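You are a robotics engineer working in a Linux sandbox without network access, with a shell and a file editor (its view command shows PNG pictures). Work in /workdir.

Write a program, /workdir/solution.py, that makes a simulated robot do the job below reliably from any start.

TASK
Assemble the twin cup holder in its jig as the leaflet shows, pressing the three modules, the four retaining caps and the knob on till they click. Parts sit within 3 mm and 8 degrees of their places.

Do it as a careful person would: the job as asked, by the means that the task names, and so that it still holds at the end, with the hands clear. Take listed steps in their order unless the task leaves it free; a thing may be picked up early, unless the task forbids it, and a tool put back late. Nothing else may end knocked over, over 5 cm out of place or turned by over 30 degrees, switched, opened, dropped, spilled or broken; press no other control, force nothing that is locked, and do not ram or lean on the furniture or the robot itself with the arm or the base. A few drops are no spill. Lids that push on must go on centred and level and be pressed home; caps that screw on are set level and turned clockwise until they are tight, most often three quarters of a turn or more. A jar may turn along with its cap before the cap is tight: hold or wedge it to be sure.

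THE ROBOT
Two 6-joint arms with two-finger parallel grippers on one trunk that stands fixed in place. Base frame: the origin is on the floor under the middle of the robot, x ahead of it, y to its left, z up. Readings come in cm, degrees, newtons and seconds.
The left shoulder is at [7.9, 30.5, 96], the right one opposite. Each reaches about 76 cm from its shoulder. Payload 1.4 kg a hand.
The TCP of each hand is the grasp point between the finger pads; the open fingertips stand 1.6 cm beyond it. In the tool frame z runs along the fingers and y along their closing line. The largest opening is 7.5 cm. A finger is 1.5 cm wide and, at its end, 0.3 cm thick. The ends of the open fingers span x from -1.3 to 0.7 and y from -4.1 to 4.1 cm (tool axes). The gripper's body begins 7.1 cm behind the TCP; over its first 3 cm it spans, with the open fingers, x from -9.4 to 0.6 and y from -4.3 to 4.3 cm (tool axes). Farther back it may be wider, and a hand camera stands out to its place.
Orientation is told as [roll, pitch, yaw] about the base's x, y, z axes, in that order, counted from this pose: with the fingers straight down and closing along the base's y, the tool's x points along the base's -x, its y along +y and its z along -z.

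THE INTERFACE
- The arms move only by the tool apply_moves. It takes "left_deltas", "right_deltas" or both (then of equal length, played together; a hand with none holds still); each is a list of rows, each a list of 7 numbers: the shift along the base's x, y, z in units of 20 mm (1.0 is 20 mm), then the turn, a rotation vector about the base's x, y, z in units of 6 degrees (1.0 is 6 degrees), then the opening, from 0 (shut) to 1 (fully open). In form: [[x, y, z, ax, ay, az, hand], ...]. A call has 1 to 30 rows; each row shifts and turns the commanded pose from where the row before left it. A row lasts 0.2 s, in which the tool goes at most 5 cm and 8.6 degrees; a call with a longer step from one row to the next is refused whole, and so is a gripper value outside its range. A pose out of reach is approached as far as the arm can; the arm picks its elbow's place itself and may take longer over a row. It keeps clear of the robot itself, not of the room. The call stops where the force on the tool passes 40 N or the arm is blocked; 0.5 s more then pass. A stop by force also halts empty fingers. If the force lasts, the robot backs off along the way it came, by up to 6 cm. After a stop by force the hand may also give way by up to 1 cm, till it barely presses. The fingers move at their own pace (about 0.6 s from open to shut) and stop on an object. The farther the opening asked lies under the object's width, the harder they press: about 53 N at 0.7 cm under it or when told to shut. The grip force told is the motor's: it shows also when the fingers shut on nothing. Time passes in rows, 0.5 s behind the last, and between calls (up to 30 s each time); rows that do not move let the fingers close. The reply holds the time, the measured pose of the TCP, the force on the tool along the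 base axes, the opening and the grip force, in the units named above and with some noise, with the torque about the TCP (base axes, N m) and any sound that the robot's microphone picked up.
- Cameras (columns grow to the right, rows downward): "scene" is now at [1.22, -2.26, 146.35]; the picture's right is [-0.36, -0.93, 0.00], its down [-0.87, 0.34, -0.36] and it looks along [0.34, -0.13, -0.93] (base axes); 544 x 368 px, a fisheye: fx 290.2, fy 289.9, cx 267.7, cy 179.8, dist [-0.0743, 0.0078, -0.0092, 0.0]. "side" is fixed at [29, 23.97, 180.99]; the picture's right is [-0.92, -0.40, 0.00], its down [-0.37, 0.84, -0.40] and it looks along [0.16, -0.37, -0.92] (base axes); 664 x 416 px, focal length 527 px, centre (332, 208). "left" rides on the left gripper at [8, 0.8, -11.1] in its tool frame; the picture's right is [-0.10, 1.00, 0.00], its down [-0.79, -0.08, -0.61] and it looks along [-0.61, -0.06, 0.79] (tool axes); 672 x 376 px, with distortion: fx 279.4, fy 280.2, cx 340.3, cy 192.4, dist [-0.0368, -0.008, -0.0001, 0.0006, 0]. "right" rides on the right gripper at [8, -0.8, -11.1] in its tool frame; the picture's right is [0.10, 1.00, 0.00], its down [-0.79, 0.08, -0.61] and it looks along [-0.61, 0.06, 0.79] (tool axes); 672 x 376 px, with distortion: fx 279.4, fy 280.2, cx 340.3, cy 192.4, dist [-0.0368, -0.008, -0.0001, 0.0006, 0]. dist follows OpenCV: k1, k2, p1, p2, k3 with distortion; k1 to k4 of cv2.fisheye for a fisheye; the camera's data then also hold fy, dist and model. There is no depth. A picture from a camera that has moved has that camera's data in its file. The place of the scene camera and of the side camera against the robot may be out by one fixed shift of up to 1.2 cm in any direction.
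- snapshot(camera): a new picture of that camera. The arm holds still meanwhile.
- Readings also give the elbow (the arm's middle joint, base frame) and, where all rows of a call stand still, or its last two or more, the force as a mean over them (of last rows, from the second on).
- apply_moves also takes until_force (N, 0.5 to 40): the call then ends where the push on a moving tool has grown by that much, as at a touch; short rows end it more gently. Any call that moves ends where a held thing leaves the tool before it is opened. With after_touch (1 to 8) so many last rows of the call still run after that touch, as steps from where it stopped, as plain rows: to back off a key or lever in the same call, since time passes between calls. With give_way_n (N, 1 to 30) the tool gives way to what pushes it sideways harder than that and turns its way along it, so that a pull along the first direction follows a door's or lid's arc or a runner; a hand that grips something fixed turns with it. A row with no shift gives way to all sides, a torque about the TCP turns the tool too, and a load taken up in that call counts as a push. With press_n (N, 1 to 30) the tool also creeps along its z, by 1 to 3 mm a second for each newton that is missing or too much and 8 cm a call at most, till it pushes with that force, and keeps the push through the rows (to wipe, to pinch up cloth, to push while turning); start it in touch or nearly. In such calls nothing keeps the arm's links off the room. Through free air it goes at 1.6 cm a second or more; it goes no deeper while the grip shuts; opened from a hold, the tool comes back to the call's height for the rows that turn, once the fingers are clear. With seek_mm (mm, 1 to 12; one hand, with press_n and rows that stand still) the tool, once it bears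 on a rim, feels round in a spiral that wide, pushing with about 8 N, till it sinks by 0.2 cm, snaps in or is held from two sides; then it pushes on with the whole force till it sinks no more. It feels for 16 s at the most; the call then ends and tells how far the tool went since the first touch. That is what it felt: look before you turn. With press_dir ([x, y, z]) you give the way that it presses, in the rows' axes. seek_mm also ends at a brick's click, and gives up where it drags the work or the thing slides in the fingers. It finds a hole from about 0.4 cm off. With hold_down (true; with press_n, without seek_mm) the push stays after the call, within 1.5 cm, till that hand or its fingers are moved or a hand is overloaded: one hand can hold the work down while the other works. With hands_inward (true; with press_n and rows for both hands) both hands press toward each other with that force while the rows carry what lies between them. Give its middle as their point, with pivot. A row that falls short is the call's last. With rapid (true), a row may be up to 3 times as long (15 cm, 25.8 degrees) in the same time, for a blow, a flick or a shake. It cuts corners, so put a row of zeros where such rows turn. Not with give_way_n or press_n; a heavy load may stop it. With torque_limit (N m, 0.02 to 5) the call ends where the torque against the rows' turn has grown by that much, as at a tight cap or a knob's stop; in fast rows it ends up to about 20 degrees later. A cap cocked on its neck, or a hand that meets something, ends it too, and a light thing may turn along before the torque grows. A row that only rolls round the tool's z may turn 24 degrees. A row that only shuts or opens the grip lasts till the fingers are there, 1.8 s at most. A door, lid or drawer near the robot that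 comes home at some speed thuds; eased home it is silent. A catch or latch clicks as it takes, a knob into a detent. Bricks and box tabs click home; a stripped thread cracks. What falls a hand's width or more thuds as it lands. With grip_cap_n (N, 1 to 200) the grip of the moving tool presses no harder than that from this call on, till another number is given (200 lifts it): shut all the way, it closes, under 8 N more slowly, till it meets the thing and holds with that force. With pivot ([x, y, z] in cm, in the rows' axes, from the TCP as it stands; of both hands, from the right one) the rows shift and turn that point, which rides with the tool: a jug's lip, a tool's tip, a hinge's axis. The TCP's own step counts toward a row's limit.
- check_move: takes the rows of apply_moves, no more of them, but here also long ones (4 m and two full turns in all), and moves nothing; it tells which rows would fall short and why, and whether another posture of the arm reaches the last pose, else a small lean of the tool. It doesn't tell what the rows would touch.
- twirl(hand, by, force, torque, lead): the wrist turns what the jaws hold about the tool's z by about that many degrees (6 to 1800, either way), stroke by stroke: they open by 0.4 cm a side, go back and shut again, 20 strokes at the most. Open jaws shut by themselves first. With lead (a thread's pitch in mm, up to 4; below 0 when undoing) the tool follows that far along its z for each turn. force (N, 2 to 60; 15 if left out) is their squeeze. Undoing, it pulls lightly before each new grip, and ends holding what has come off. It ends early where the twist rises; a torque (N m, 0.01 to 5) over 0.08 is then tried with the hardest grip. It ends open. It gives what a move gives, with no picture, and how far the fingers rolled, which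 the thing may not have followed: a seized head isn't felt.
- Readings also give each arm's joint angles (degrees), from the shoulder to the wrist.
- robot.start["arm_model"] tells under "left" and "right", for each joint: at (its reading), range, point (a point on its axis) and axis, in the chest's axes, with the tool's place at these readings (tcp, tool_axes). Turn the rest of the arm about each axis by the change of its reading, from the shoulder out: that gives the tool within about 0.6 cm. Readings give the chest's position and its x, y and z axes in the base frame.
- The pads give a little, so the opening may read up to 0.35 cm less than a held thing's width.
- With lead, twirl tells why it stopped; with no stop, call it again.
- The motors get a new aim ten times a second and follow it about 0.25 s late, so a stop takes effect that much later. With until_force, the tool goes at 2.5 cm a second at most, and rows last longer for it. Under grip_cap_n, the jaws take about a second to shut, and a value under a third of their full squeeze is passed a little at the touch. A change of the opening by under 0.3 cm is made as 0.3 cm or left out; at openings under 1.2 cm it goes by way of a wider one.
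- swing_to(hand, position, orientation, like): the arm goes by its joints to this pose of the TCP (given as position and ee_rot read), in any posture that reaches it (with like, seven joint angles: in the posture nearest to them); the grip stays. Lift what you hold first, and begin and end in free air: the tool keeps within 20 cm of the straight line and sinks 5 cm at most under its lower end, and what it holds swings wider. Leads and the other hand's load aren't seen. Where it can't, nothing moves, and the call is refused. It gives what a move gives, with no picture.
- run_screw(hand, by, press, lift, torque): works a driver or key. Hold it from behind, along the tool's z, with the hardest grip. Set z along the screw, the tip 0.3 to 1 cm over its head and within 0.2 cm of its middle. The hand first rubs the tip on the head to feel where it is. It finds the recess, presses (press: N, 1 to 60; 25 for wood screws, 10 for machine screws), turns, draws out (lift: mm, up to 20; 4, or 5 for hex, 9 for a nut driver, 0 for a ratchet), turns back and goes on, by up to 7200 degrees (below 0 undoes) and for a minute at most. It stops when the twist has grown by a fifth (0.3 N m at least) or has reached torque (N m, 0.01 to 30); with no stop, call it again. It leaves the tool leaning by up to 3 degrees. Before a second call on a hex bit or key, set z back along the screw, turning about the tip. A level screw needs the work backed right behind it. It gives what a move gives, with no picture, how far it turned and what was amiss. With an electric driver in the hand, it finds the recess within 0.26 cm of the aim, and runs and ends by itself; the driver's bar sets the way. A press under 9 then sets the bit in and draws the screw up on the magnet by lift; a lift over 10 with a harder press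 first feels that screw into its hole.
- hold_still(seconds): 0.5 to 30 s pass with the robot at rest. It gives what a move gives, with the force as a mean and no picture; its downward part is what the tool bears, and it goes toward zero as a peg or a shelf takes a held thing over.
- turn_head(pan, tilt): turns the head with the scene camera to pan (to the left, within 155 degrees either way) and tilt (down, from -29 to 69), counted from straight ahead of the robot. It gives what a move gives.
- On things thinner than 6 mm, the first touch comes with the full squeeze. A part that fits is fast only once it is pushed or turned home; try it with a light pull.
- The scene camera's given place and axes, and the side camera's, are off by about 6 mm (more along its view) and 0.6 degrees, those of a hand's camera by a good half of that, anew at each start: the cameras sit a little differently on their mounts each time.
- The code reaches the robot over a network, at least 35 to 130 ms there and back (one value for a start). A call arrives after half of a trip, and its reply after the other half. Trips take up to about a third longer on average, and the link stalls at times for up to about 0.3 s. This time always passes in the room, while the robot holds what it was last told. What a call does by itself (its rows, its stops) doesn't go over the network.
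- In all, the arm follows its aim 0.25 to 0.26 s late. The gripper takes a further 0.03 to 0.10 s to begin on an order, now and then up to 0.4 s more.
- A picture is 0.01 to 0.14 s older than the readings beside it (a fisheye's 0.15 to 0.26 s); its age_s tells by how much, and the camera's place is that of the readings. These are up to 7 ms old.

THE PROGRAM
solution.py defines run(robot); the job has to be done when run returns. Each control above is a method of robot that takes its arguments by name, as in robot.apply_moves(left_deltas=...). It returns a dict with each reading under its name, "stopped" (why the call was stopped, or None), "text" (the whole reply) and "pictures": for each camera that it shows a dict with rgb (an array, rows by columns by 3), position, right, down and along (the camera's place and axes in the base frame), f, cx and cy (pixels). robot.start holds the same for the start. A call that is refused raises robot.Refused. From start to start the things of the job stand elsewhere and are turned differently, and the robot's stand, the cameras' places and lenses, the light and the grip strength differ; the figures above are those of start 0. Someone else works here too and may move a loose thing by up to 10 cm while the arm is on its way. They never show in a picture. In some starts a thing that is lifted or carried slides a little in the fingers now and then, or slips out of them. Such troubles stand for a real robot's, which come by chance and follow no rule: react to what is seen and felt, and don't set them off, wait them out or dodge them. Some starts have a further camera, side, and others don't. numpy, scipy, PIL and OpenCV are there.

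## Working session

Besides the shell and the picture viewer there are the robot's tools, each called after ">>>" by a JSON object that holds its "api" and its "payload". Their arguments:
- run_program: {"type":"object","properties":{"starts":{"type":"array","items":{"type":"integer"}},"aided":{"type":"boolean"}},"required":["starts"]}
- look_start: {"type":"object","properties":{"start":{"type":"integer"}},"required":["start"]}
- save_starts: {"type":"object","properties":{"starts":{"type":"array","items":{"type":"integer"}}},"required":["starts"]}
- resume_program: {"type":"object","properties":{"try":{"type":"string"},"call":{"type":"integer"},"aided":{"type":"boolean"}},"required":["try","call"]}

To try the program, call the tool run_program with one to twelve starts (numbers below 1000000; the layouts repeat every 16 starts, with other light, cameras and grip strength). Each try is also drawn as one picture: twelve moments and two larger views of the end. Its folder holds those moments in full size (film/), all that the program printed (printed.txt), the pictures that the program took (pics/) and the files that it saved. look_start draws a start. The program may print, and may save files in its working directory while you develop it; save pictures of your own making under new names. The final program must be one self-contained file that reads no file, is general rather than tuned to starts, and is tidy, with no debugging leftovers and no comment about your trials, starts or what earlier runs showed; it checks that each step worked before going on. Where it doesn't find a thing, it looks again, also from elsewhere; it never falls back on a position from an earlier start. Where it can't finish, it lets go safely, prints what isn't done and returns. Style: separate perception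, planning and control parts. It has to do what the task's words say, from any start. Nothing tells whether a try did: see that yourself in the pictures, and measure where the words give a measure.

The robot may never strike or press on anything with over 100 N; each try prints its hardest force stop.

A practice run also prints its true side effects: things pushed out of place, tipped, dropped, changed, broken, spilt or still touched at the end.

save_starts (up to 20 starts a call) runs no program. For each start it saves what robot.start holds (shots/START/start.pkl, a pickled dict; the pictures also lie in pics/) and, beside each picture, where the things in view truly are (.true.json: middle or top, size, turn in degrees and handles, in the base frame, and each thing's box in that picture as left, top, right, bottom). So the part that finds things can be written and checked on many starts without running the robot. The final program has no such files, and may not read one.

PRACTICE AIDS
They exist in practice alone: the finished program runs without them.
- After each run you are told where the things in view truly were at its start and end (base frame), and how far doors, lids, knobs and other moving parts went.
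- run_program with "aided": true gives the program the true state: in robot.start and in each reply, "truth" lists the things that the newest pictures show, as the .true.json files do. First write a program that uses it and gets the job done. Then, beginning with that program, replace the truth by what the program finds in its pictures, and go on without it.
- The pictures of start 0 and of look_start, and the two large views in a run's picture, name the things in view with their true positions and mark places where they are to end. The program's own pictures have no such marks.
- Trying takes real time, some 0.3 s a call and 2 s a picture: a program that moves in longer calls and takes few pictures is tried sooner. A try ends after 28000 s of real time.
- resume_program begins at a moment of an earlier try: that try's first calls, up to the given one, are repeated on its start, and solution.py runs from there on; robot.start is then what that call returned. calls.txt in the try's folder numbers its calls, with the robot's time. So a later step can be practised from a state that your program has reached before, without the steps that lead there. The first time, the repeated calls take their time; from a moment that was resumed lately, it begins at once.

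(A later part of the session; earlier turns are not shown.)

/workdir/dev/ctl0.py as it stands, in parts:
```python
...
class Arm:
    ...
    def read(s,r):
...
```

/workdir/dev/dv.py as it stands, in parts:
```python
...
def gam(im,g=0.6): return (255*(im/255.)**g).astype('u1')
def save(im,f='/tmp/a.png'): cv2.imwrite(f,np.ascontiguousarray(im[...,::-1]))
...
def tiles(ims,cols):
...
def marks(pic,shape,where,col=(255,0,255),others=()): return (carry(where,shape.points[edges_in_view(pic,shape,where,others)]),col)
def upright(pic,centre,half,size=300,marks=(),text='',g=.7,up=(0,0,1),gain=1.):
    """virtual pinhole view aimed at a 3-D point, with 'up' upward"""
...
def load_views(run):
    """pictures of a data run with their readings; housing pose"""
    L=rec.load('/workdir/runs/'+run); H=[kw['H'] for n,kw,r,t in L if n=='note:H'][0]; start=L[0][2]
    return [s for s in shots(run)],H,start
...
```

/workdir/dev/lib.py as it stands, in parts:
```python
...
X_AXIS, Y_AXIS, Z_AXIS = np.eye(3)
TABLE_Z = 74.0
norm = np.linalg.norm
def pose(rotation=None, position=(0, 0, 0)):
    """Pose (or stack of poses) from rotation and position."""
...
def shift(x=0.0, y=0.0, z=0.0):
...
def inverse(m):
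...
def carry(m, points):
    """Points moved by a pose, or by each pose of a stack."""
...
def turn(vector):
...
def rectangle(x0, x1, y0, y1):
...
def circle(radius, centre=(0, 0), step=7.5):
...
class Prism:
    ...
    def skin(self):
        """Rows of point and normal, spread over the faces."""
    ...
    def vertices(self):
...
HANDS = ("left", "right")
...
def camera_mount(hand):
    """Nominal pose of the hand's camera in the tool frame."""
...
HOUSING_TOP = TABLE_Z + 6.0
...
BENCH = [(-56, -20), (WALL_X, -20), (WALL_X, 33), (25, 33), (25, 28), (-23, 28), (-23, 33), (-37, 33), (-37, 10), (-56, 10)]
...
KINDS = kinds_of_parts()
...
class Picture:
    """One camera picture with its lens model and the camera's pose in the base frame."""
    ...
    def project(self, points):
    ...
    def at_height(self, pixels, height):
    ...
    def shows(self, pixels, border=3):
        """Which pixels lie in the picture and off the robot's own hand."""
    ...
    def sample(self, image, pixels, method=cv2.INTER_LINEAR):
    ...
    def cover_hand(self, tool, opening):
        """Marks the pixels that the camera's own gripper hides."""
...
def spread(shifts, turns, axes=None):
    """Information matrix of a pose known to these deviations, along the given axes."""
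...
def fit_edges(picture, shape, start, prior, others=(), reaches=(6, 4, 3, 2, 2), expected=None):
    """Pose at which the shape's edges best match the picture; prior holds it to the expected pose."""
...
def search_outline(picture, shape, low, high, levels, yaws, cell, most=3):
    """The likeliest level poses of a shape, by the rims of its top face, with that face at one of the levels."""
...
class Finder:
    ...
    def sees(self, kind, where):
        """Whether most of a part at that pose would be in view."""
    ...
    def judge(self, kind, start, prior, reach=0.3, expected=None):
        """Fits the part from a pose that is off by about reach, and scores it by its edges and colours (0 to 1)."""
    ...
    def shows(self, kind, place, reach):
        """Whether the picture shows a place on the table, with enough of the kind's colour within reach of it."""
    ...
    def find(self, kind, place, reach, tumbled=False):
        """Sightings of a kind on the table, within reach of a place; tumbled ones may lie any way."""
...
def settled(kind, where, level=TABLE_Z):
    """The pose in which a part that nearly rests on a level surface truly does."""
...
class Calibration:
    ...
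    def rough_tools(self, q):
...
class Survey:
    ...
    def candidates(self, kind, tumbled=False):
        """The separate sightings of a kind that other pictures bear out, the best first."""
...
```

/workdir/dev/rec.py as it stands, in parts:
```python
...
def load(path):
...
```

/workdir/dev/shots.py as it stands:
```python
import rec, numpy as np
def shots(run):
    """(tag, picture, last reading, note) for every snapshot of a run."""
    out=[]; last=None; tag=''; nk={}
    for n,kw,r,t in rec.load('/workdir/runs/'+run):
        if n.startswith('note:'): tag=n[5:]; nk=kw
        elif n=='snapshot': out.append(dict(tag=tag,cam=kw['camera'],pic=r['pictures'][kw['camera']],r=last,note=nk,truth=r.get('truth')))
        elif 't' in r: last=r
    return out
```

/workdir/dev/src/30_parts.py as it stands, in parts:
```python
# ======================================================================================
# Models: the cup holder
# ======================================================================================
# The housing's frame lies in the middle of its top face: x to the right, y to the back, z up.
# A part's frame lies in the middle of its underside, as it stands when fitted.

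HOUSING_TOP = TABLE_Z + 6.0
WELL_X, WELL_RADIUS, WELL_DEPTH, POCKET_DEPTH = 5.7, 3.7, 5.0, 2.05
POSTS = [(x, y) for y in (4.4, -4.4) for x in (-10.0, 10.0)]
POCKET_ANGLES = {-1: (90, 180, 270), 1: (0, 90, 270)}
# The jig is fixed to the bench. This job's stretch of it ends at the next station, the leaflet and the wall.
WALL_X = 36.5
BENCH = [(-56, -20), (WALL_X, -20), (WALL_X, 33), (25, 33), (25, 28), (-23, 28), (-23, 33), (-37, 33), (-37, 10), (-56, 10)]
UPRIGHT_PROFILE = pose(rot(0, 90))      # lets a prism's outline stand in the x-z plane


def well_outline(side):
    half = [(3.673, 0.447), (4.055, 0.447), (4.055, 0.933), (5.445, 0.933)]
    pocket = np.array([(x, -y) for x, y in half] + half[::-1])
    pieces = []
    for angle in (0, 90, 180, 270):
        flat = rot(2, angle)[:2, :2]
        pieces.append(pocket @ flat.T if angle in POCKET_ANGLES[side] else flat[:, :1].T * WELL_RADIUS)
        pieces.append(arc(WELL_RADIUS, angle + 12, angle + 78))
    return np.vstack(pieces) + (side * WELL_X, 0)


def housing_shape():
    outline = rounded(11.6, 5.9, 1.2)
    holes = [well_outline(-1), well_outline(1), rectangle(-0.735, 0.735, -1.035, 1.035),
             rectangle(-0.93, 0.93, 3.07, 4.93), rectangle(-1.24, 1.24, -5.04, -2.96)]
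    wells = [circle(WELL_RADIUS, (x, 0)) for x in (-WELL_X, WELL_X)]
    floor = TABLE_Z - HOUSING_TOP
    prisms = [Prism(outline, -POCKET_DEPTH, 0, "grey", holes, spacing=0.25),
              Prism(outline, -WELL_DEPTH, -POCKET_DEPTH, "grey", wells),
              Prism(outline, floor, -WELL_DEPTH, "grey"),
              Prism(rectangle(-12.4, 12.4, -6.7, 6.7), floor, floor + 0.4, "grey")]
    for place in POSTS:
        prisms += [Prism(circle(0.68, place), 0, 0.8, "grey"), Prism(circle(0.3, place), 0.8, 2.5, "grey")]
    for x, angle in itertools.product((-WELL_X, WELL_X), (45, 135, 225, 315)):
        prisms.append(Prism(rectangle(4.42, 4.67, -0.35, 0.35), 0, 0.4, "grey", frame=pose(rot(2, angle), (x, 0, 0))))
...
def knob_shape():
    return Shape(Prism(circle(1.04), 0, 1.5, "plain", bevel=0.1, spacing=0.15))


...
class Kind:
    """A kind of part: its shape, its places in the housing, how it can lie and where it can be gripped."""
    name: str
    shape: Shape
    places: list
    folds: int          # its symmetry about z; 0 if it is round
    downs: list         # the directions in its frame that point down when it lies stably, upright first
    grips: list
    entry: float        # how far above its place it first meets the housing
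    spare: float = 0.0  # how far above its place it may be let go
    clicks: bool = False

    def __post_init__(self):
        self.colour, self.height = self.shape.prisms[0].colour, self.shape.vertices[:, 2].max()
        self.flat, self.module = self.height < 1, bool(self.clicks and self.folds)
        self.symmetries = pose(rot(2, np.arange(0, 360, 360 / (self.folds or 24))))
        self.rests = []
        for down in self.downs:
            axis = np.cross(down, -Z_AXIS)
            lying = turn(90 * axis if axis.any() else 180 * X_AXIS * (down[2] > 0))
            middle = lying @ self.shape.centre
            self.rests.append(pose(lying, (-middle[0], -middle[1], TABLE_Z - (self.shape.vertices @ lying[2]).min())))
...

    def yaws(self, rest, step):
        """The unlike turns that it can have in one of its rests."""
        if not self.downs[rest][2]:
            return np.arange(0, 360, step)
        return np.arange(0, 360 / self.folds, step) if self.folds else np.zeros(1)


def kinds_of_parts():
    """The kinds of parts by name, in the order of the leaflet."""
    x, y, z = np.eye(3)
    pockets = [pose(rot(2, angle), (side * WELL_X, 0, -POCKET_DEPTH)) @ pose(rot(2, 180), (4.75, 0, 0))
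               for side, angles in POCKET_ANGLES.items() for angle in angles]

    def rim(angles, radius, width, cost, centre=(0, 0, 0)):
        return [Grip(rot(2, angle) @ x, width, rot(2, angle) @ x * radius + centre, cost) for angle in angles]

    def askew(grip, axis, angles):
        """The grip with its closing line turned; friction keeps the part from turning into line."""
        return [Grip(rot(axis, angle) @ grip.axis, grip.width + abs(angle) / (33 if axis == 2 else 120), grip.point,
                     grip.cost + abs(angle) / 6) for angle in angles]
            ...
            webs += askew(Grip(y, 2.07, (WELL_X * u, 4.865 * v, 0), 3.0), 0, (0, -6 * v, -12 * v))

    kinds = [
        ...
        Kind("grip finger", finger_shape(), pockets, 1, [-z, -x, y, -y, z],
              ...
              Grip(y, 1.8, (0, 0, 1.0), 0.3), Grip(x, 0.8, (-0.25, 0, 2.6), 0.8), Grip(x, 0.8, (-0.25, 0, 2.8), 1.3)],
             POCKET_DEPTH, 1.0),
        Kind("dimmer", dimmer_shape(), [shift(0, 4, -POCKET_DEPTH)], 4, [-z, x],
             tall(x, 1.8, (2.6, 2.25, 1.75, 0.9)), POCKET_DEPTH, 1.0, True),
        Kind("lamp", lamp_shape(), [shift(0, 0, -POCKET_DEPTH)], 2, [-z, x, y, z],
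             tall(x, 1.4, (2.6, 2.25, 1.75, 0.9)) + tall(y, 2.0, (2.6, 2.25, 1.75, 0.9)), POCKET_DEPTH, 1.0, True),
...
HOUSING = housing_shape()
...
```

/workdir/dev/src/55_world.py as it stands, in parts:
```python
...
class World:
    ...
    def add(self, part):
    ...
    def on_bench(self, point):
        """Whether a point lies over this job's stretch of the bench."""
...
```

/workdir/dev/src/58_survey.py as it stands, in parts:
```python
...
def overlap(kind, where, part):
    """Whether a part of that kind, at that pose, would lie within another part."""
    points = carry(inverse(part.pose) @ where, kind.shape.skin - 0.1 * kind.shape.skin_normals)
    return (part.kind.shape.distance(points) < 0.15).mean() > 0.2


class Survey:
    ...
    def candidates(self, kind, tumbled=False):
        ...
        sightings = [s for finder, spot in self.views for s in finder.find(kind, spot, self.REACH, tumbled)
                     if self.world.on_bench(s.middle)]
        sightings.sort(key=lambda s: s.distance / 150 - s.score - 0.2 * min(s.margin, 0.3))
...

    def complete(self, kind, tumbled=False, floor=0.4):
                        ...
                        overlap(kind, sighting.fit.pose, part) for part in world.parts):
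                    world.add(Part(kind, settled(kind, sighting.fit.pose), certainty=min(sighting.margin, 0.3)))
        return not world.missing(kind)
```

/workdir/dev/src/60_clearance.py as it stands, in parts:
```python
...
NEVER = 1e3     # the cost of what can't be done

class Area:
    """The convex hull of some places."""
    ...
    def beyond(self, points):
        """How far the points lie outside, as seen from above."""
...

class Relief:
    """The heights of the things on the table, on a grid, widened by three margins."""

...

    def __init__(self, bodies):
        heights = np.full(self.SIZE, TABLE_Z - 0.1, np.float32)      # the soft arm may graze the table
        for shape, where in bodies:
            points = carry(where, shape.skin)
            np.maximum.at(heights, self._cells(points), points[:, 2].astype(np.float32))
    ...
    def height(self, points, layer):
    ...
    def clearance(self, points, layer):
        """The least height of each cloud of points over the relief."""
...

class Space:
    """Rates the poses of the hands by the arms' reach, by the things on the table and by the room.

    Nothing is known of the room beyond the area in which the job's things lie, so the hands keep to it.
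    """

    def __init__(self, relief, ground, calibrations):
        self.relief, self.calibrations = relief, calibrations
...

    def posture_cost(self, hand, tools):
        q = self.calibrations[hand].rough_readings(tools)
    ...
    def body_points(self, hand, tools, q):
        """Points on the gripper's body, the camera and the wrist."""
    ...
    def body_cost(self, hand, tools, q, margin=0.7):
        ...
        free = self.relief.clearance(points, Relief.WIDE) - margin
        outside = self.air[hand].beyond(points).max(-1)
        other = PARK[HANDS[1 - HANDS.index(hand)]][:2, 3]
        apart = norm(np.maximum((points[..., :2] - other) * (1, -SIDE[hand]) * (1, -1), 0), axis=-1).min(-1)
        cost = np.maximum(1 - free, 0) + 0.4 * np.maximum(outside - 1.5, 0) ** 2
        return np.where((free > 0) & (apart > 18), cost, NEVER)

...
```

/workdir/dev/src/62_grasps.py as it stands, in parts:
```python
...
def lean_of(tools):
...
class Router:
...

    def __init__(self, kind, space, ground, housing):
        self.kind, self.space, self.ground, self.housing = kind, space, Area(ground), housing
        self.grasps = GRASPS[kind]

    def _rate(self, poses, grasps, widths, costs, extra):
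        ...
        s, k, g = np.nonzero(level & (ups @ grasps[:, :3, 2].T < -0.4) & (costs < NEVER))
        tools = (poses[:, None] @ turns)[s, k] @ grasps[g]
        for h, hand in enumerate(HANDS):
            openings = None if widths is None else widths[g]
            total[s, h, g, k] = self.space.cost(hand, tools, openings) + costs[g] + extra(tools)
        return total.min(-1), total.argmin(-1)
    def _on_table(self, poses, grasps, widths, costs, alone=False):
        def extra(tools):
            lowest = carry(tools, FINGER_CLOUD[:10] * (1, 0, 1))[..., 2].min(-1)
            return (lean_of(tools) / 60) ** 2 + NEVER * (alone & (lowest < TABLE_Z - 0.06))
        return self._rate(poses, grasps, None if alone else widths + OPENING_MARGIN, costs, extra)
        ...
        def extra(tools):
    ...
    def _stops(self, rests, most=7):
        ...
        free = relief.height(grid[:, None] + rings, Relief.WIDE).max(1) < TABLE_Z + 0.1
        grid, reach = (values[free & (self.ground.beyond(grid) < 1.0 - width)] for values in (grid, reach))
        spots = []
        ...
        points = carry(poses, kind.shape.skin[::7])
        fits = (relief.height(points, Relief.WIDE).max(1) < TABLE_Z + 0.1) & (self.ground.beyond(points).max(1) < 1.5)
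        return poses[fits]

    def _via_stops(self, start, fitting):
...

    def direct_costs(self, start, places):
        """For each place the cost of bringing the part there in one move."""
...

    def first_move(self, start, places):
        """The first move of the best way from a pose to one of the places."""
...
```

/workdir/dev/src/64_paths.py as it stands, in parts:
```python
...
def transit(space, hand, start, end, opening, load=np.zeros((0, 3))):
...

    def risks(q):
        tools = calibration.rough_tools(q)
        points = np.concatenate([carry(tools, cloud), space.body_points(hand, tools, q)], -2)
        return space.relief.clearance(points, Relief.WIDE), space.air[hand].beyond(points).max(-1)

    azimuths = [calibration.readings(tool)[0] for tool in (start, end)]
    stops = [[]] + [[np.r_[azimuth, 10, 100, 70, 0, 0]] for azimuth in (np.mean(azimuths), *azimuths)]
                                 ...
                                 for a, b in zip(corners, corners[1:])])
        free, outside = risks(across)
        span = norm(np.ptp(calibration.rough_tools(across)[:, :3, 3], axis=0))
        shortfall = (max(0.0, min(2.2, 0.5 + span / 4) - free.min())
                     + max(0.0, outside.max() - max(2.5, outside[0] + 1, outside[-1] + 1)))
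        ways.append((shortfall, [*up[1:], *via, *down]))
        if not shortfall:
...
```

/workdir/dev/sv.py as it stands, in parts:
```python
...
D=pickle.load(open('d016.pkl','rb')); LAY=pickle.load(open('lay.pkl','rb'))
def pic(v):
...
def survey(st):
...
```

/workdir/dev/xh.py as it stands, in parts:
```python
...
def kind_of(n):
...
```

View /tmp/a.png

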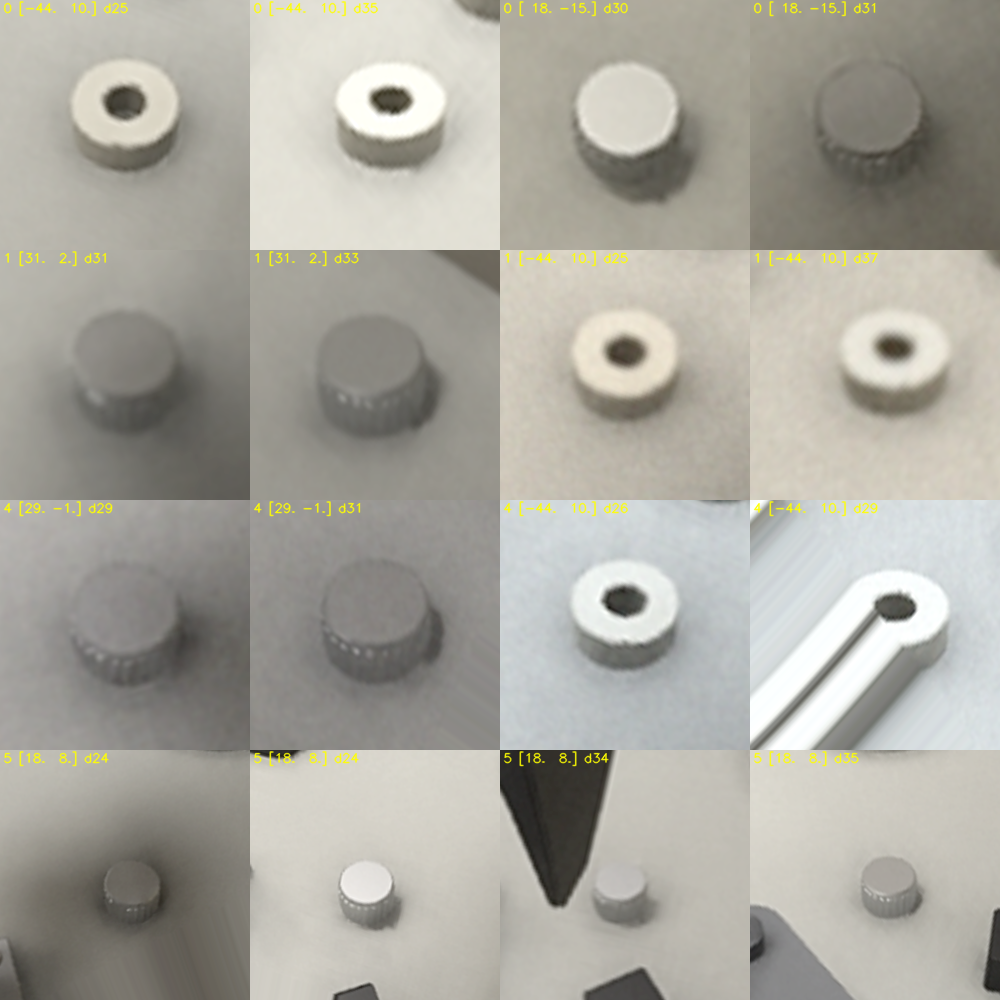

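```bash
cd /workdir/dev; cat > t1.py <<'E'
from sv import *
w,S,T=survey(5); K=KINDS['knob']
c=[c for n,c in T if n=='knob'][0]
for f,spot in S.views:
    if f.picture.shows(f.picture.project(c),-5):
        print(carry(inverse(w.housing),spot)[:2], norm(f.eye-c), [(round(s.score,2),carry(inverse(w.housing),s.middle)[:2]) for s in f.find(K,spot,S.REACH)])
LAY=pickle.load(open('lay.pkl','rb'))
for i,(H,P) in LAY.items() if isinstance(LAY,dict) else enumerate(LAY):
    print(i,[(kind_of(k)[:6],carry(inverse(H),np.r_[c[:2],74])[:2].round()) for k,c,yaw,size in P if carry(inverse(H),np.r_[c[:2],74])[0]<-30])
E
python t1.py
```

```text
[-35.73  -9.67] 73.35188031681307 [(np.float64(0.38), array([-25.19,  -5.69]))]
[-20.86   5.98] 57.801536571395964 []
[-35.59   5.95] 66.20278435316324 [(np.float64(0.43), array([-37.72,  15.52]))]
[-20.74  21.66] 53.51857721384374 [(np.float64(0.37), array([-11.01,  12.76]))]
[-5.87 -9.65] 43.49677369888315 [(np.float64(0.56), array([-13.93,  -3.16]))]
[23.91 -9.96] 45.18477285545687 [(np.float64(0.54), array([21.45, -0.07])), (np.float64(0.48), array([ 24.88, -10.84])), (np.float64(0.46), array([ 21.13, -15.62]))]
[24.15  5.69] 34.33325158257702 [(np.float64(0.39), array([21.34, -0.09])), (np.float64(0.39), array([18.12,  7.05]))]
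[-6.15  6.24] 35.23841942081094 [(np.float64(0.62), array([-0.26, 13.51]))]
[ 9.04 20.14] 23.73986157593115 [(np.float64(0.48), array([ 0.65, 13.39])), (np.float64(0.38), array([ 9.79, 23.  ]))]
[23.83 19.17] 24.064153479053978 [(np.float64(0.52), array([15.63, 30.51])), (np.float64(0.52), array([16.54, 33.92]))]
0 [('mat', array([-33.,  -7.])), ('grip f', array([-31.,  12.]))]
1 [('grip f', array([-31., -13.])), ('grip f', array([-32.,  12.]))]
2 [('ring', array([-36.,   6.])), ('grip f', array([-34.,  21.]))]
3 [('mat', array([-34., -12.])), ('grip f', array([-37.,   4.])), ('grip f', array([-32.,   1.])), ('grip f', array([-31.,   7.])), ('grip f', array([-45.,   2.])), ('grip f', array([-33.,  21.]))]
4 [('mat', array([-34., -11.])), ('grip f', array([-42.,   3.]))]
5 [('grip f', array([-32.,  22.])), ('grip f', array([-41.,   2.]))]
6 [('mat', array([-34.,   5.])), ('grip f', array([-37.,  -5.])), ('grip f', array([-42.,   7.]))]
7 [('grip f', array([-39., -10.])), ('grip f', array([-36.,   5.])), ('grip f', array([-31.,  23.]))]
8 [('grip f', array([-32.,   8.])), ('grip f', array([-38.,   4.])), ('grip f', array([-31.,   3.]))]
9 [('mat', array([-42.,  -8.])), ('grip f', array([-33.,   0.])), ('grip f', array([-35.,  20.]))]
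10 [('grip f', array([-32.,  16.])), ('grip f', array([-35.,   2.])), ('grip f', array([-35., -14.]))]
11 [('grip f', array([-39.,   9.]))]
12 [('grip f', array([-33.,  -4.])), ('grip f', array([-32.,   3.]))]
13 [('mat', array([-39.,  -4.])), ('grip f', array([-32., -16.]))]
14 [('mat', array([-38.,  -2.]))]
15 [('mat', array([-41.,  -2.])), ('grip f', array([-33.,   4.])), ('grip f', array([-31.,  12.]))]
```

```bash
cd /workdir/dev; cat > t1.py <<'E'
from sv import *
ims=[]
K=KINDS['knob']
print([ (t['name'],t['size']) for t in D[1][2] if kind_of(t['name']) in('knob','cap')])
for st in (0,1,2,3,4,6):
    w,S,T=survey(st)
    C=[s for s in S.candidates(K) if carry(inverse(w.housing),s.middle)[0]>-30][0]; c=C.middle
    V=sorted([f for f,_ in S.views if f.sees(K,C.fit.pose)],key=lambda f:norm(f.eye-c))[:2]
    for f in V:
        s=f.judge(K,C.fit.pose,spread((1,1,.2),(.5,.5,5)),.8)
        ims.append(upright(f.picture,s.middle,2.,330,[marks(f.picture,K.shape,s.fit.pose)],text=f'{st} {s.score:.2f} {s.fit.support:.2f} d{norm(f.eye-c):.0f}'))
save(tiles(ims,4))
E
python t1.py
```

```text
[('silver dimmer knob', [2.1, 2.1, 1.5]), ('white retaining cap', [1.6, 1.6, 1.2])]
```

View /tmp/a.png

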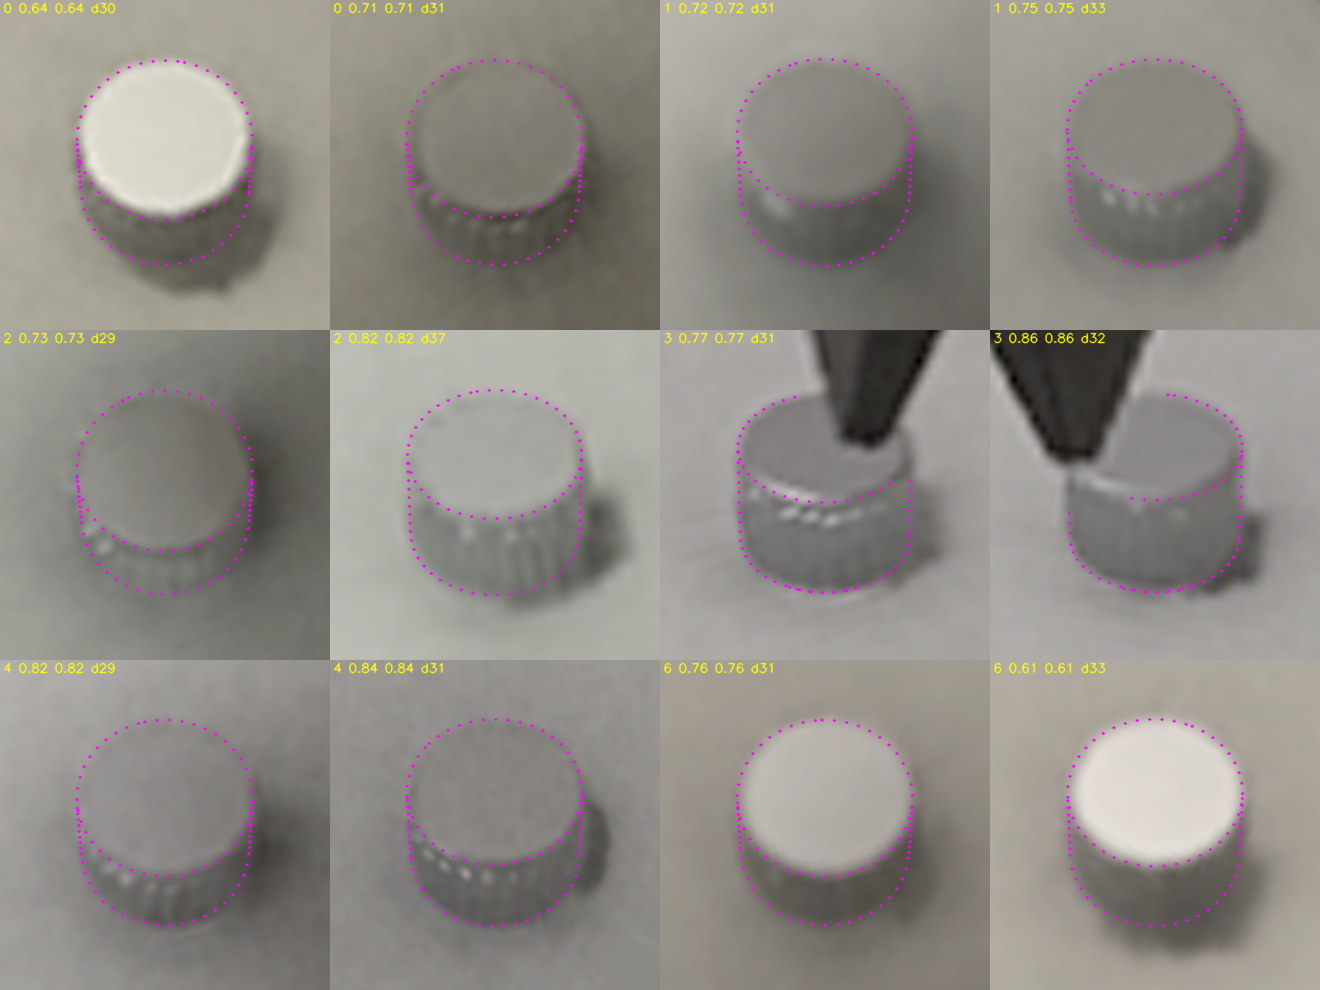

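```bash
cd /workdir/dev; cat > t1.py <<'E'
from sv import *
ims=[]
for st in (3,6):
    H,V,T=D[st]
    best=[]
    for v in V:
        if v['tag']=='survey':
            p=pic(v); best.append((norm(p.at_height(p.middle-(0,34),TABLE_Z)-carry(H,[-36,21,-6])),p))
    best.sort(key=lambda b:b[0])
    for _,p in best[:2]:
        im=cv2.resize(gam(p.rgb,.8),None,fx=1,fy=1)
        B=carry(H,np.c_[np.array(BENCH),np.full(len(BENCH),-6.)])
        for a,b in zip(B,np.roll(B,-1,0)):
            P=np.linspace(a,b,60); P=P[(P-p.pose[:3,3])@p.pose[:3,2]>8]
            for u in p.project(P): cv2.circle(im,(int(u[0]),int(u[1])),1,(255,0,255),-1)
        ims.append(im)
save(tiles(ims,2))
E
python t1.py
```

```text
(no output)
```

View /tmp/a.png

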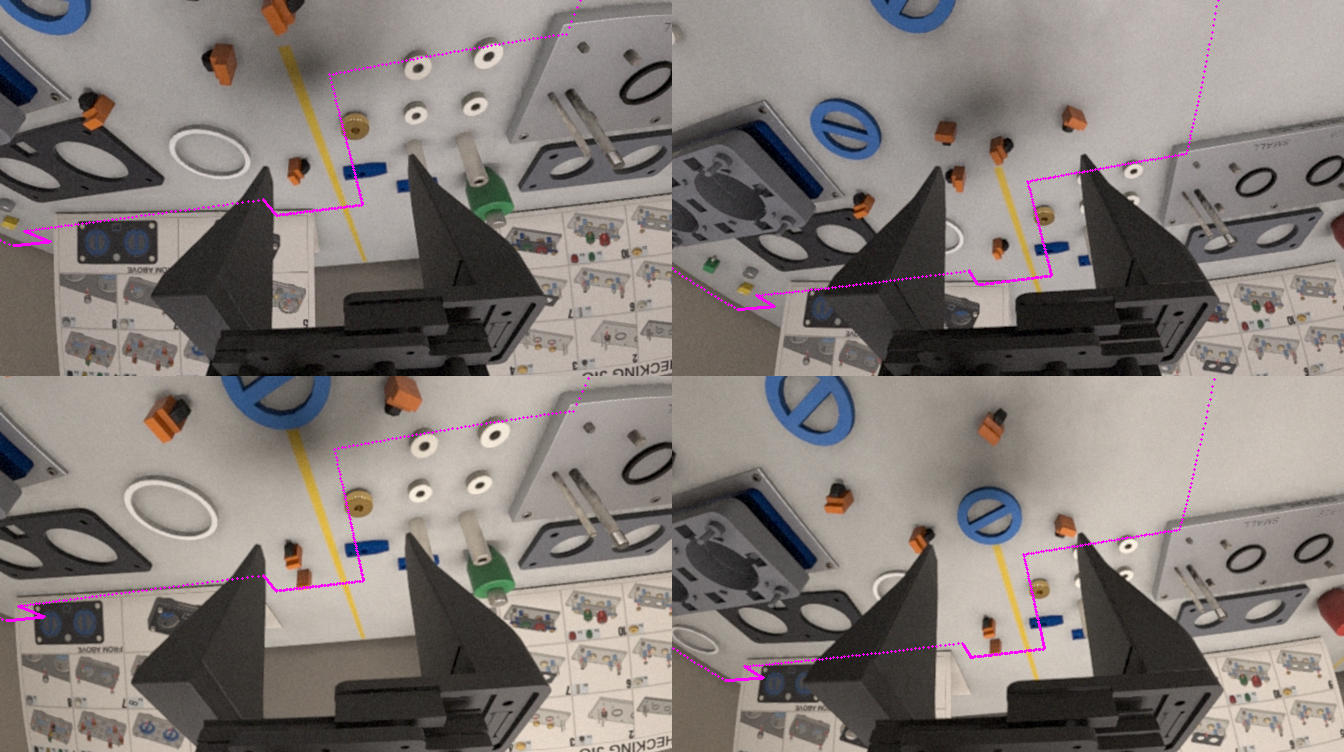

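```bash
cd /workdir/dev; cp -r src src_bak1; python - <<'E'
def sub(f,old,new):
    s=open('src/'+f).read(); assert old in s,(f,old[:60]); open('src/'+f,'w').write(s.replace(old,new,1))
sub('30_parts.py','''# The jig is fixed to the bench. This job's stretch of it ends at the next station, the leaflet and the wall.
WALL_X = 36.5
BENCH = [(-56, -20), (WALL_X, -20), (WALL_X, 33), (25, 33), (25, 28), (-23, 28), (-23, 33), (-37, 33), (-37, 10), (-56, 10)]
''','''# The jig is fixed to the bench. Boxes (x from, x to, y from, y to, height) stand for what else is there:
# the things of the next station, the leaflet on its stand, and the wall.
FURNITURE = [(-90, -36.8, 15, 70, 2), (-90, -42, 8.8, 70, 2), (-90, -42, 18, 70, 8), (-90, -55, -20, 70, 10),
             (-23.5, 25, 28, 70, 40), (36.5, 90, -70, 70, 80)]
BENCH_FRONT, BENCH_BACK = -19.0, 34.0
''')
sub('30_parts.py','circle(1.04), 0, 1.5','circle(1.01), 0, 1.5')
sub('30_parts.py','''    clicks: bool = False

''','''    clicks: bool = False
    corners: tuple = ()     # the corners (signs of x and y) that may go first into its pocket

''')
sub('30_parts.py','''    x, y, z = np.eye(3)
    pockets''','''    x, y, z = np.eye(3)
    corners = tuple(itertools.product((-1, 1), repeat=2))
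    pockets''')
sub('30_parts.py','''             POCKET_DEPTH, 1.0),
        Kind("dimmer"''','''             POCKET_DEPTH, 1.0, False, corners[:2]),
        Kind("dimmer"''')
s=open('src/30_parts.py').read()
s=s.replace("0.9)), POCKET_DEPTH, 1.0, True),\n        Kind(\"lamp\"","0.9)), POCKET_DEPTH, 1.0, True, corners),\n        Kind(\"lamp\"")
s=s.replace("0.9)), POCKET_DEPTH, 1.0, True),","0.9)),\n             POCKET_DEPTH, 1.0, True, corners),")
s=s.replace('''    def yaws(self, rest, step):''','''    def corner(self, signs):
        """A lower corner of its body."""
        body = self.shape.prisms[0]
        return np.r_[signs, 0] * (body.vertices().max(0) - body.bevel / 2)

    def tilted(self, signs, share=1.0):
        """The turn about a lower corner that leaves that corner lowest, in its own frame."""
        corner = self.corner(signs)
        return shift(*corner) @ pose(turn(np.cross(Z_AXIS, np.r_[signs, 0]) * CORNER_TILT * share)) @ shift(*-corner)

    def yaws(self, rest, step):''')
s=s.replace('''UPRIGHT_PROFILE =''','''CORNER_TILT = 7.0
UPRIGHT_PROFILE =''',1)
open('src/30_parts.py','w').write(s)

open('src/55_world.py','w').write('''# ======================================================================================
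# Perception: what is known of the job
# ======================================================================================

@dataclass(eq=False)
class Part:
    kind: Kind
    pose: np.ndarray
    certainty: float = 0.0  # how sure it is which way round it lies, from 0 to 1
    place: int = None       # the index of its place in the housing, once it is there

    @property
    def middle(self):
        return carry(self.pose, self.kind.shape.centre)


class World:
    """The housing's pose and the parts found so far."""

    def __init__(self, housing):
        self.housing, self.parts = housing, []

    def bodies(self, without=None):
        return [(HOUSING, self.housing)] + [(p.kind.shape, p.pose) for p in self.parts if p is not without]

    def fitted(self, without=None):
        """The parts in the housing that may hide some of its top face."""
        return [(p.kind.shape, p.pose) for p in self.parts
                if p.place is not None and p is not without and p.kind.name != "mat"]

    def fixed(self):
        return [(HOUSING, self.housing), *self.fitted()]

    def loose(self, kind=None):
        return [p for p in self.parts if p.place is None and kind in (None, p.kind)]

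    def room(self, points):
        """How far points lie within this job's stretch of the bench, as seen from above."""
        x, y, _ = carry(inverse(self.housing), points).T
        outside = [np.max([x0 - x, x - x1, y0 - y, y - y1], 0) for x0, x1, y0, y1, _ in FURNITURE]
        return np.min([y - BENCH_FRONT, BENCH_BACK - y, *outside], 0)

    def missing(self, kind):
        return len(kind.places) - sum(part.kind is kind for part in self.parts)

    def free_places(self, kind):
        taken = {p.place for p in self.parts if p.kind is kind}
        return [k for k in range(len(kind.places)) if k not in taken]


''')
sub('58_survey.py','if self.world.on_bench(s.middle)]','if self.world.room(s.middle) > -1.5]')
sub('58_survey.py','world.add(Part(kind, settled(kind, sighting.fit.pose), certainty=min(sighting.margin, 0.3)))','world.parts.append(Part(kind, settled(kind, sighting.fit.pose), min(sighting.margin, 0.3)))')
sub('58_survey.py','''    """Whether a part of that kind, at that pose, would lie within another part."""
''','''    """Whether a part of that kind, at that pose, would lie within a known part or be that part itself."""
    if kind is part.kind and norm(carry(where, kind.shape.centre) - part.middle) < 2.0:
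        return True
''')

s=open('src/60_clearance.py').read()
a,b=s.index('class Area:'),s.index('class Relief:'); s=s[:a]+s[b:]
s=s.replace('''    def __init__(self, bodies):
        heights = np.full(self.SIZE, TABLE_Z - 0.1, np.float32)      # the soft arm may graze the table
        for shape, where in bodies:
''','''    def __init__(self, world, without=None):
        heights = np.full(self.SIZE, TABLE_Z - 0.1, np.float32)      # the soft arm may graze the table
        for *box, height in FURNITURE:
            corners = carry(world.housing, np.c_[rectangle(*box), np.zeros(4)])[:, :2]
            cv2.fillConvexPoly(heights, np.int32((corners - self.LOW) / self.CELL)[:, ::-1].copy(), TABLE_Z + height)
        for shape, where in world.bodies(without):
''')
s=s.replace('''"""The heights of the things on the table, on a grid''','''"""The heights of the things on and around the table, on a grid''')
a,b=s.index('class Space:'),s.index('    def posture_cost')
s=s[:a]+'''class Space:
    """Rates the poses of the hands by the arms' reach and by what stands in their way."""

    def __init__(self, relief, calibrations):
        self.relief, self.calibrations = relief, calibrations

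'''+s[b:]
s=s.replace('''        outside = self.air[hand].beyond(points).max(-1)
''','').replace('''        cost = np.maximum(1 - free, 0) + 0.4 * np.maximum(outside - 1.5, 0) ** 2
        return np.where((free > 0) & (apart > 18), cost, NEVER)''','''        return np.where((free > 0) & (apart > 18), np.maximum(1 - free, 0), NEVER)''')
open('src/60_clearance.py','w').write(s)

sub('64_paths.py','''    def risks(q):
        tools = calibration.rough_tools(q)
        points = np.concatenate([carry(tools, cloud), space.body_points(hand, tools, q)], -2)
        return space.relief.clearance(points, Relief.WIDE), space.air[hand].beyond(points).max(-1)

''','')
sub('64_paths.py','''        free, outside = risks(across)
        span = norm(np.ptp(calibration.rough_tools(across)[:, :3, 3], axis=0))
        shortfall = (max(0.0, min(2.2, 0.5 + span / 4) - free.min())
                     + max(0.0, outside.max() - max(2.5, outside[0] + 1, outside[-1] + 1)))
''','''        tools = calibration.rough_tools(across)
        points = np.concatenate([carry(tools, cloud), space.body_points(hand, tools, across)], -2)
        wanted = min(2.2, 0.5 + norm(np.ptp(tools[:, :3, 3], axis=0)) / 4)
        shortfall = np.maximum(wanted - space.relief.clearance(points, Relief.WIDE), 0).sum()
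''')

s=open('src/62_grasps.py').read()
s=s.replace('''    def __init__(self, kind, space, ground, housing):
        self.kind, self.space, self.ground, self.housing = kind, space, Area(ground), housing
''','''    def __init__(self, kind, space, world):
        self.kind, self.space, self.world, self.housing = kind, space, world, world.housing
''')
s=s.replace('''        tools = (poses[:, None] @ turns)[s, k] @ grasps[g]
''','''        parts = (poses[:, None] @ turns)[s, k]
        tools = parts @ grasps[g]
''').replace("+ costs[g] + extra(tools)","+ costs[g] + extra(hand, tools, parts)")
s=s.replace('''        def extra(tools):
            lowest''','''        def extra(_hand, tools, _parts):
            lowest''')
s=s.replace('''        def extra(tools):
            return (np.abs(lean_of(tools) - 12) / 16) ** 2 + (np.maximum(tools[:, 2, 0] * 10, 0) / 4) ** 2
''','''        def extra(hand, tools, parts):
            tilted = [self.space.posture_cost(hand, parts @ self.kind.tilted(signs) @ inverse(parts) @ tools)[0]
                      for signs in self.kind.corners]
            upright = ((lean_of(tools) - 12) / 16) ** 2 + (np.maximum(tools[:, 2, 0] * 10, 0) / 4) ** 2
            return upright + np.min(tilted or [0], axis=0)
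''')
s=s.replace("(self.ground.beyond(grid) < 1.0 - width)","(self.world.room(grid) > width + 3)")
s=s.replace('''        fits = (relief.height(points, Relief.WIDE).max(1) < TABLE_Z + 0.1) & (self.ground.beyond(points).max(1) < 1.5)
        return poses[fits]
''','''        inside = self.world.room(points.reshape(-1, 3)).reshape(points.shape[:2]) > 1.5
        return poses[(inside & (relief.height(points, Relief.WIDE) < TABLE_Z + 0.1)).all(1)]
''')
a,b=s.index('    def direct_costs'),s.index('    def first_move'); s=s[:a]+s[b:]
open('src/62_grasps.py','w').write(s)
E
cat plan_test.py
```

```text
from dv import *
from scipy.optimize import linear_sum_assignment
lay=pickle.load(open('lay.pkl','rb')); rng=np.random.default_rng(0)
def cals():
    out={}
    for h in HANDS:
        c=Calibration(h,Fit(camera_mount(h),1,1,np.eye(6))); c.values[9:15]=rng.normal(0,1,6)*[1,.6,.5,2.5,2,2]; out[h]=c
    return out
for st in map(int,sys.argv[1:]):
    H,P=lay[st]; H=H.copy(); H[2,3]=HOUSING_TOP; C=cals(); parts=[]; t0=time.time()
    for k,c,yaw,size in P:
        K=KINDS[kind_of(k)]; parts.append([K,K.lying(1 if K.name in('dimmer','lamp','charger') else 0,yaw,c),None])
    if KINDS['cap'] in [p[0] for p in parts]: pass
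    ground=np.vstack([carry(w,K.shape.vertices)[:,:2] for K,w,_ in parts]+[carry(H,HOUSING.vertices)[:,:2]]); line=[]
    air=np.vstack([ground,H[:2,3]+circle(20,step=30)])
    def router(p): return Router(p[0],Space(Relief([(HOUSING,H)]+[(o[0].shape,o[1]) for o in parts if o is not p]),air,C),ground,H)
    for K in KINDS.values():
        mine=[p for p in parts if p[0] is K]; free=list(range(len(K.places)))
        while mine:
            M=np.minimum([router(p).direct_costs(p[1],free) for p in mine],15) if len(mine)>1 else np.zeros((1,1))
            r,c=linear_sum_assignment(M); i=M[r,c].argmin(); p=mine.pop(r[i]); places=[free[c[i]]] if M[r,c][i]<15 and len(M)>1 else free; txt=''
            for n in range(5):
                m=router(p).first_move(p[1],places)
                if m.cost>=NEVER: txt+=f' FAIL({p[1][0,3]:.0f},{p[1][1,3]:.0f})'; p[1]=H@K.places[places[0]]; free.remove(places[0]); break
                txt+=f' {m.hand[0].upper()}{lean_of(p[1]@m.grasp):.0f}>{lean_of(m.goal@m.grasp):.0f}'+(f'[{m.cost:.0f}]' if n==0 else '')
                p[1]=m.goal
                if m.place is not None: free.remove(m.place); txt+=f'^{m.release}' if m.release else ''; break
                rest=int(np.argmin([m.goal[2,:3]@d for d in K.downs])); up=K.rests[rest]; R=m.goal[:3,:3]@up[:3,:3].T
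                p[1]=K.lying(rest,np.degrees(np.arctan2(R[1,0]-R[0,1],R[0,0]+R[1,1])),carry(m.goal,K.shape.centre))
            line.append(K.name[:4]+txt)
    print(st,f'{time.time()-t0:.0f}s',' |'.join(line),flush=True)
```

```bash
cd /workdir/dev; ls ../shots | head -30 | tr '\n' ' '; python build.py; cat > t1.py <<'E'
from dv import *
LAY=pickle.load(open('lay.pkl','rb'))
def cands(name,p):
    slack=2.*(name in HANDS); out=[]
    F=search_outline(p,HOUSING,(25,-55),(80,40),HOUSING_TOP+np.unique([-slack,0,slack]),np.arange(-118,-61,4),.3,most=12)
    S=[]
    for v,w in F:
        if all(norm(w[:2,3]-u[:2,3])>5 for u in S): S.append(w)
    for w in S[:2]:
        f=fit_edges(p,HOUSING,w,spread((3,3,3),(5,5,5) if slack else (1,1,5)),(),(10,8,6,4,3,2,2) if slack else (3,2,2,2))
        top=carry(f.pose,HOUSING.skin[np.abs(HOUSING.skin[:,2])<.01]); px=p.project(top); px=px[p.shows(px)]
        g=np.median(p.sample(p.tone,px).mean(1))/np.percentile(p.tone.mean(2),75) if len(px) else 0
        out.append((f,g))
    return out
for st in range(16):
    S=pickle.load(open(f'../shots/{st}/start.pkl','rb')); line=''; t0=time.time()
    for name,d in S['pictures'].items():
        p=Picture(d)
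        if name in HANDS: p.cover_hand(p.pose@inverse(camera_mount(name)),7.5)
        line+=f' |{name[:2]}'+''.join(f' {f.support:.2f}/{f.count}/d{norm(f.pose[:2,3]-LAY[st][0][:2,3]):.0f}/z{f.pose[2,3]-80:.0f}/g{g:.2f}' for f,g in cands(name,p) if f.support>.45)
    print(st,f'{time.time()-t0:.0f}s',line.replace('0.','.'))
E
python t1.py
```

```text
0 1 10 11 12 13 14 15 2 3 4 5 6 7 8 9 0 1s  |sc .92/684/d1/z-1/g.85 .51/684/d14/z-5/g.39 |ri .59/387/d18/z-4/g.34 .52/395/d4/z-1/g.28 |le .96/472/d1/z0/g.49 .54/654/d14/z-4/g.20 |si .99/684/d0/z1/g.61 .79/684/d16/z-4/g.26
1 1s  |sc |ri .95/551/d3/z-2/g.84 |le .93/322/d2/z1/g.57 |si .78/684/d16/z-5/g.47 .99/684/d0/z-1/g.76
2 1s  |sc .93/684/d1/z0/g.76 .76/684/d20/z-5/g.32 |ri .96/517/d2/z-1/g.80 .60/613/d19/z-7/g.35 |le .63/301/d20/z-4/g.27 .93/363/d1/z1/g.56 |si .95/684/d0/z0/g.61 .78/684/d19/z-5/g.56
3 1s  |sc .73/684/d1/z-1/g.89 .45/684/d11/z-2/g.46 |ri .94/555/d2/z-1/g.74 .49/538/d53/z1/g.95 |le .94/428/d2/z-1/g.56 .55/457/d7/z4/g.53 |si .75/684/d15/z-4/g.22 .47/684/d42/z1/g.18
4 1s  |sc .79/684/d1/z-1/g.90 .57/684/d14/z-3/g.37 |ri .97/506/d2/z-0/g.77 .50/684/d16/z-6/g.33 |le |si .76/684/d18/z-5/g.46 .83/684/d2/z0/g.71
5 1s  |sc .76/684/d20/z-5/g.32 .86/684/d2/z0/g.81 |ri .96/494/d1/z-0/g.76 .57/560/d19/z-5/g.31 |le .94/445/d3/z-0/g.57 .56/652/d14/z-4/g.22 |si .95/684/d0/z0/g.61 .76/684/d18/z-5/g.46
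6 1s  |sc .83/684/d1/z0/g.72 .67/684/d15/z-5/g.31 |ri .96/537/d1/z-1/g.71 .50/454/d21/z1/g.91 |le .91/464/d2/z1/g.51 .46/666/d13/z-4/g.23 |si .95/684/d0/z0/g.60 .75/684/d15/z-4/g.25
7 1s  |sc .74/684/d19/z-5/g.34 |ri .96/577/d1/z-1/g.78 .45/657/d52/z2/g.92 |le .91/557/d1/z-1/g.54 .54/526/d17/z-4/g.22 |si .78/684/d20/z-5/g.36
8 1s  |sc .92/684/d0/z-1/g.66 .76/684/d16/z-6/g.26 |ri .54/516/d17/z-4/g.31 .91/476/d2/z1/g.72 |le .83/469/d2/z-0/g.53 .54/445/d8/z3/g.51 |si .94/684/d0/z2/g.70 .81/684/d17/z-4/g.42
9 1s  |sc .57/684/d14/z-3/g.39 .49/684/d3/z0/g.63 |ri .97/550/d3/z1/g.77 .53/684/d19/z-4/g.33 |le .95/434/d1/z2/g.59 |si .99/684/d0/z0/g.60 .76/684/d17/z-5/g.37
10 1s  |sc .67/684/d18/z-5/g.34 |ri .98/522/d1/z1/g.70 .60/578/d20/z-4/g.28 |le .58/684/d17/z-4/g.22 .59/678/d16/z-3/g.22 |si .80/684/d18/z-5/g.32
11 1s  |sc .62/684/d17/z-4/g.40 |ri .96/571/d1/z-2/g.83 |le .96/404/d1/z0/g.56 |si .82/684/d18/z-4/g.33 .97/684/d0/z0/g.61
12 1s  |sc .90/684/d1/z-1/g.80 |ri .89/388/d1/z-0/g.76 .50/440/d16/z-6/g.35 |le .92/616/d1/z-2/g.57 |si .90/684/d0/z-0/g.63 .48/684/d16/z-4/g.55
13 1s  |sc .68/684/d1/z0/g.77 .50/684/d15/z-4/g.39 |ri .97/553/d3/z0/g.79 .47/572/d17/z-5/g.34 |le .57/290/d13/z-4/g.30 .93/288/d2/z1/g.63 |si .87/684/d0/z-0/g.60 .76/684/d15/z-5/g.51
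14 2s  |sc .89/684/d1/z-1/g.74 .75/684/d17/z-6/g.29 |ri .87/419/d1/z-0/g.71 .59/428/d19/z-6/g.28 |le .86/661/d2/z-1/g.57 .53/436/d18/z-5/g.24 |si .91/684/d0/z-0/g.61 .71/684/d19/z-5/g.44
15 1s  |sc .86/684/d2/z1/g.85 .75/684/d18/z-4/g.35 |ri .96/520/d2/z-2/g.76 |le .97/440/d2/z1/g.58 |si .72/684/d17/z-5/g.37 .97/684/d0/z0/g.67
```

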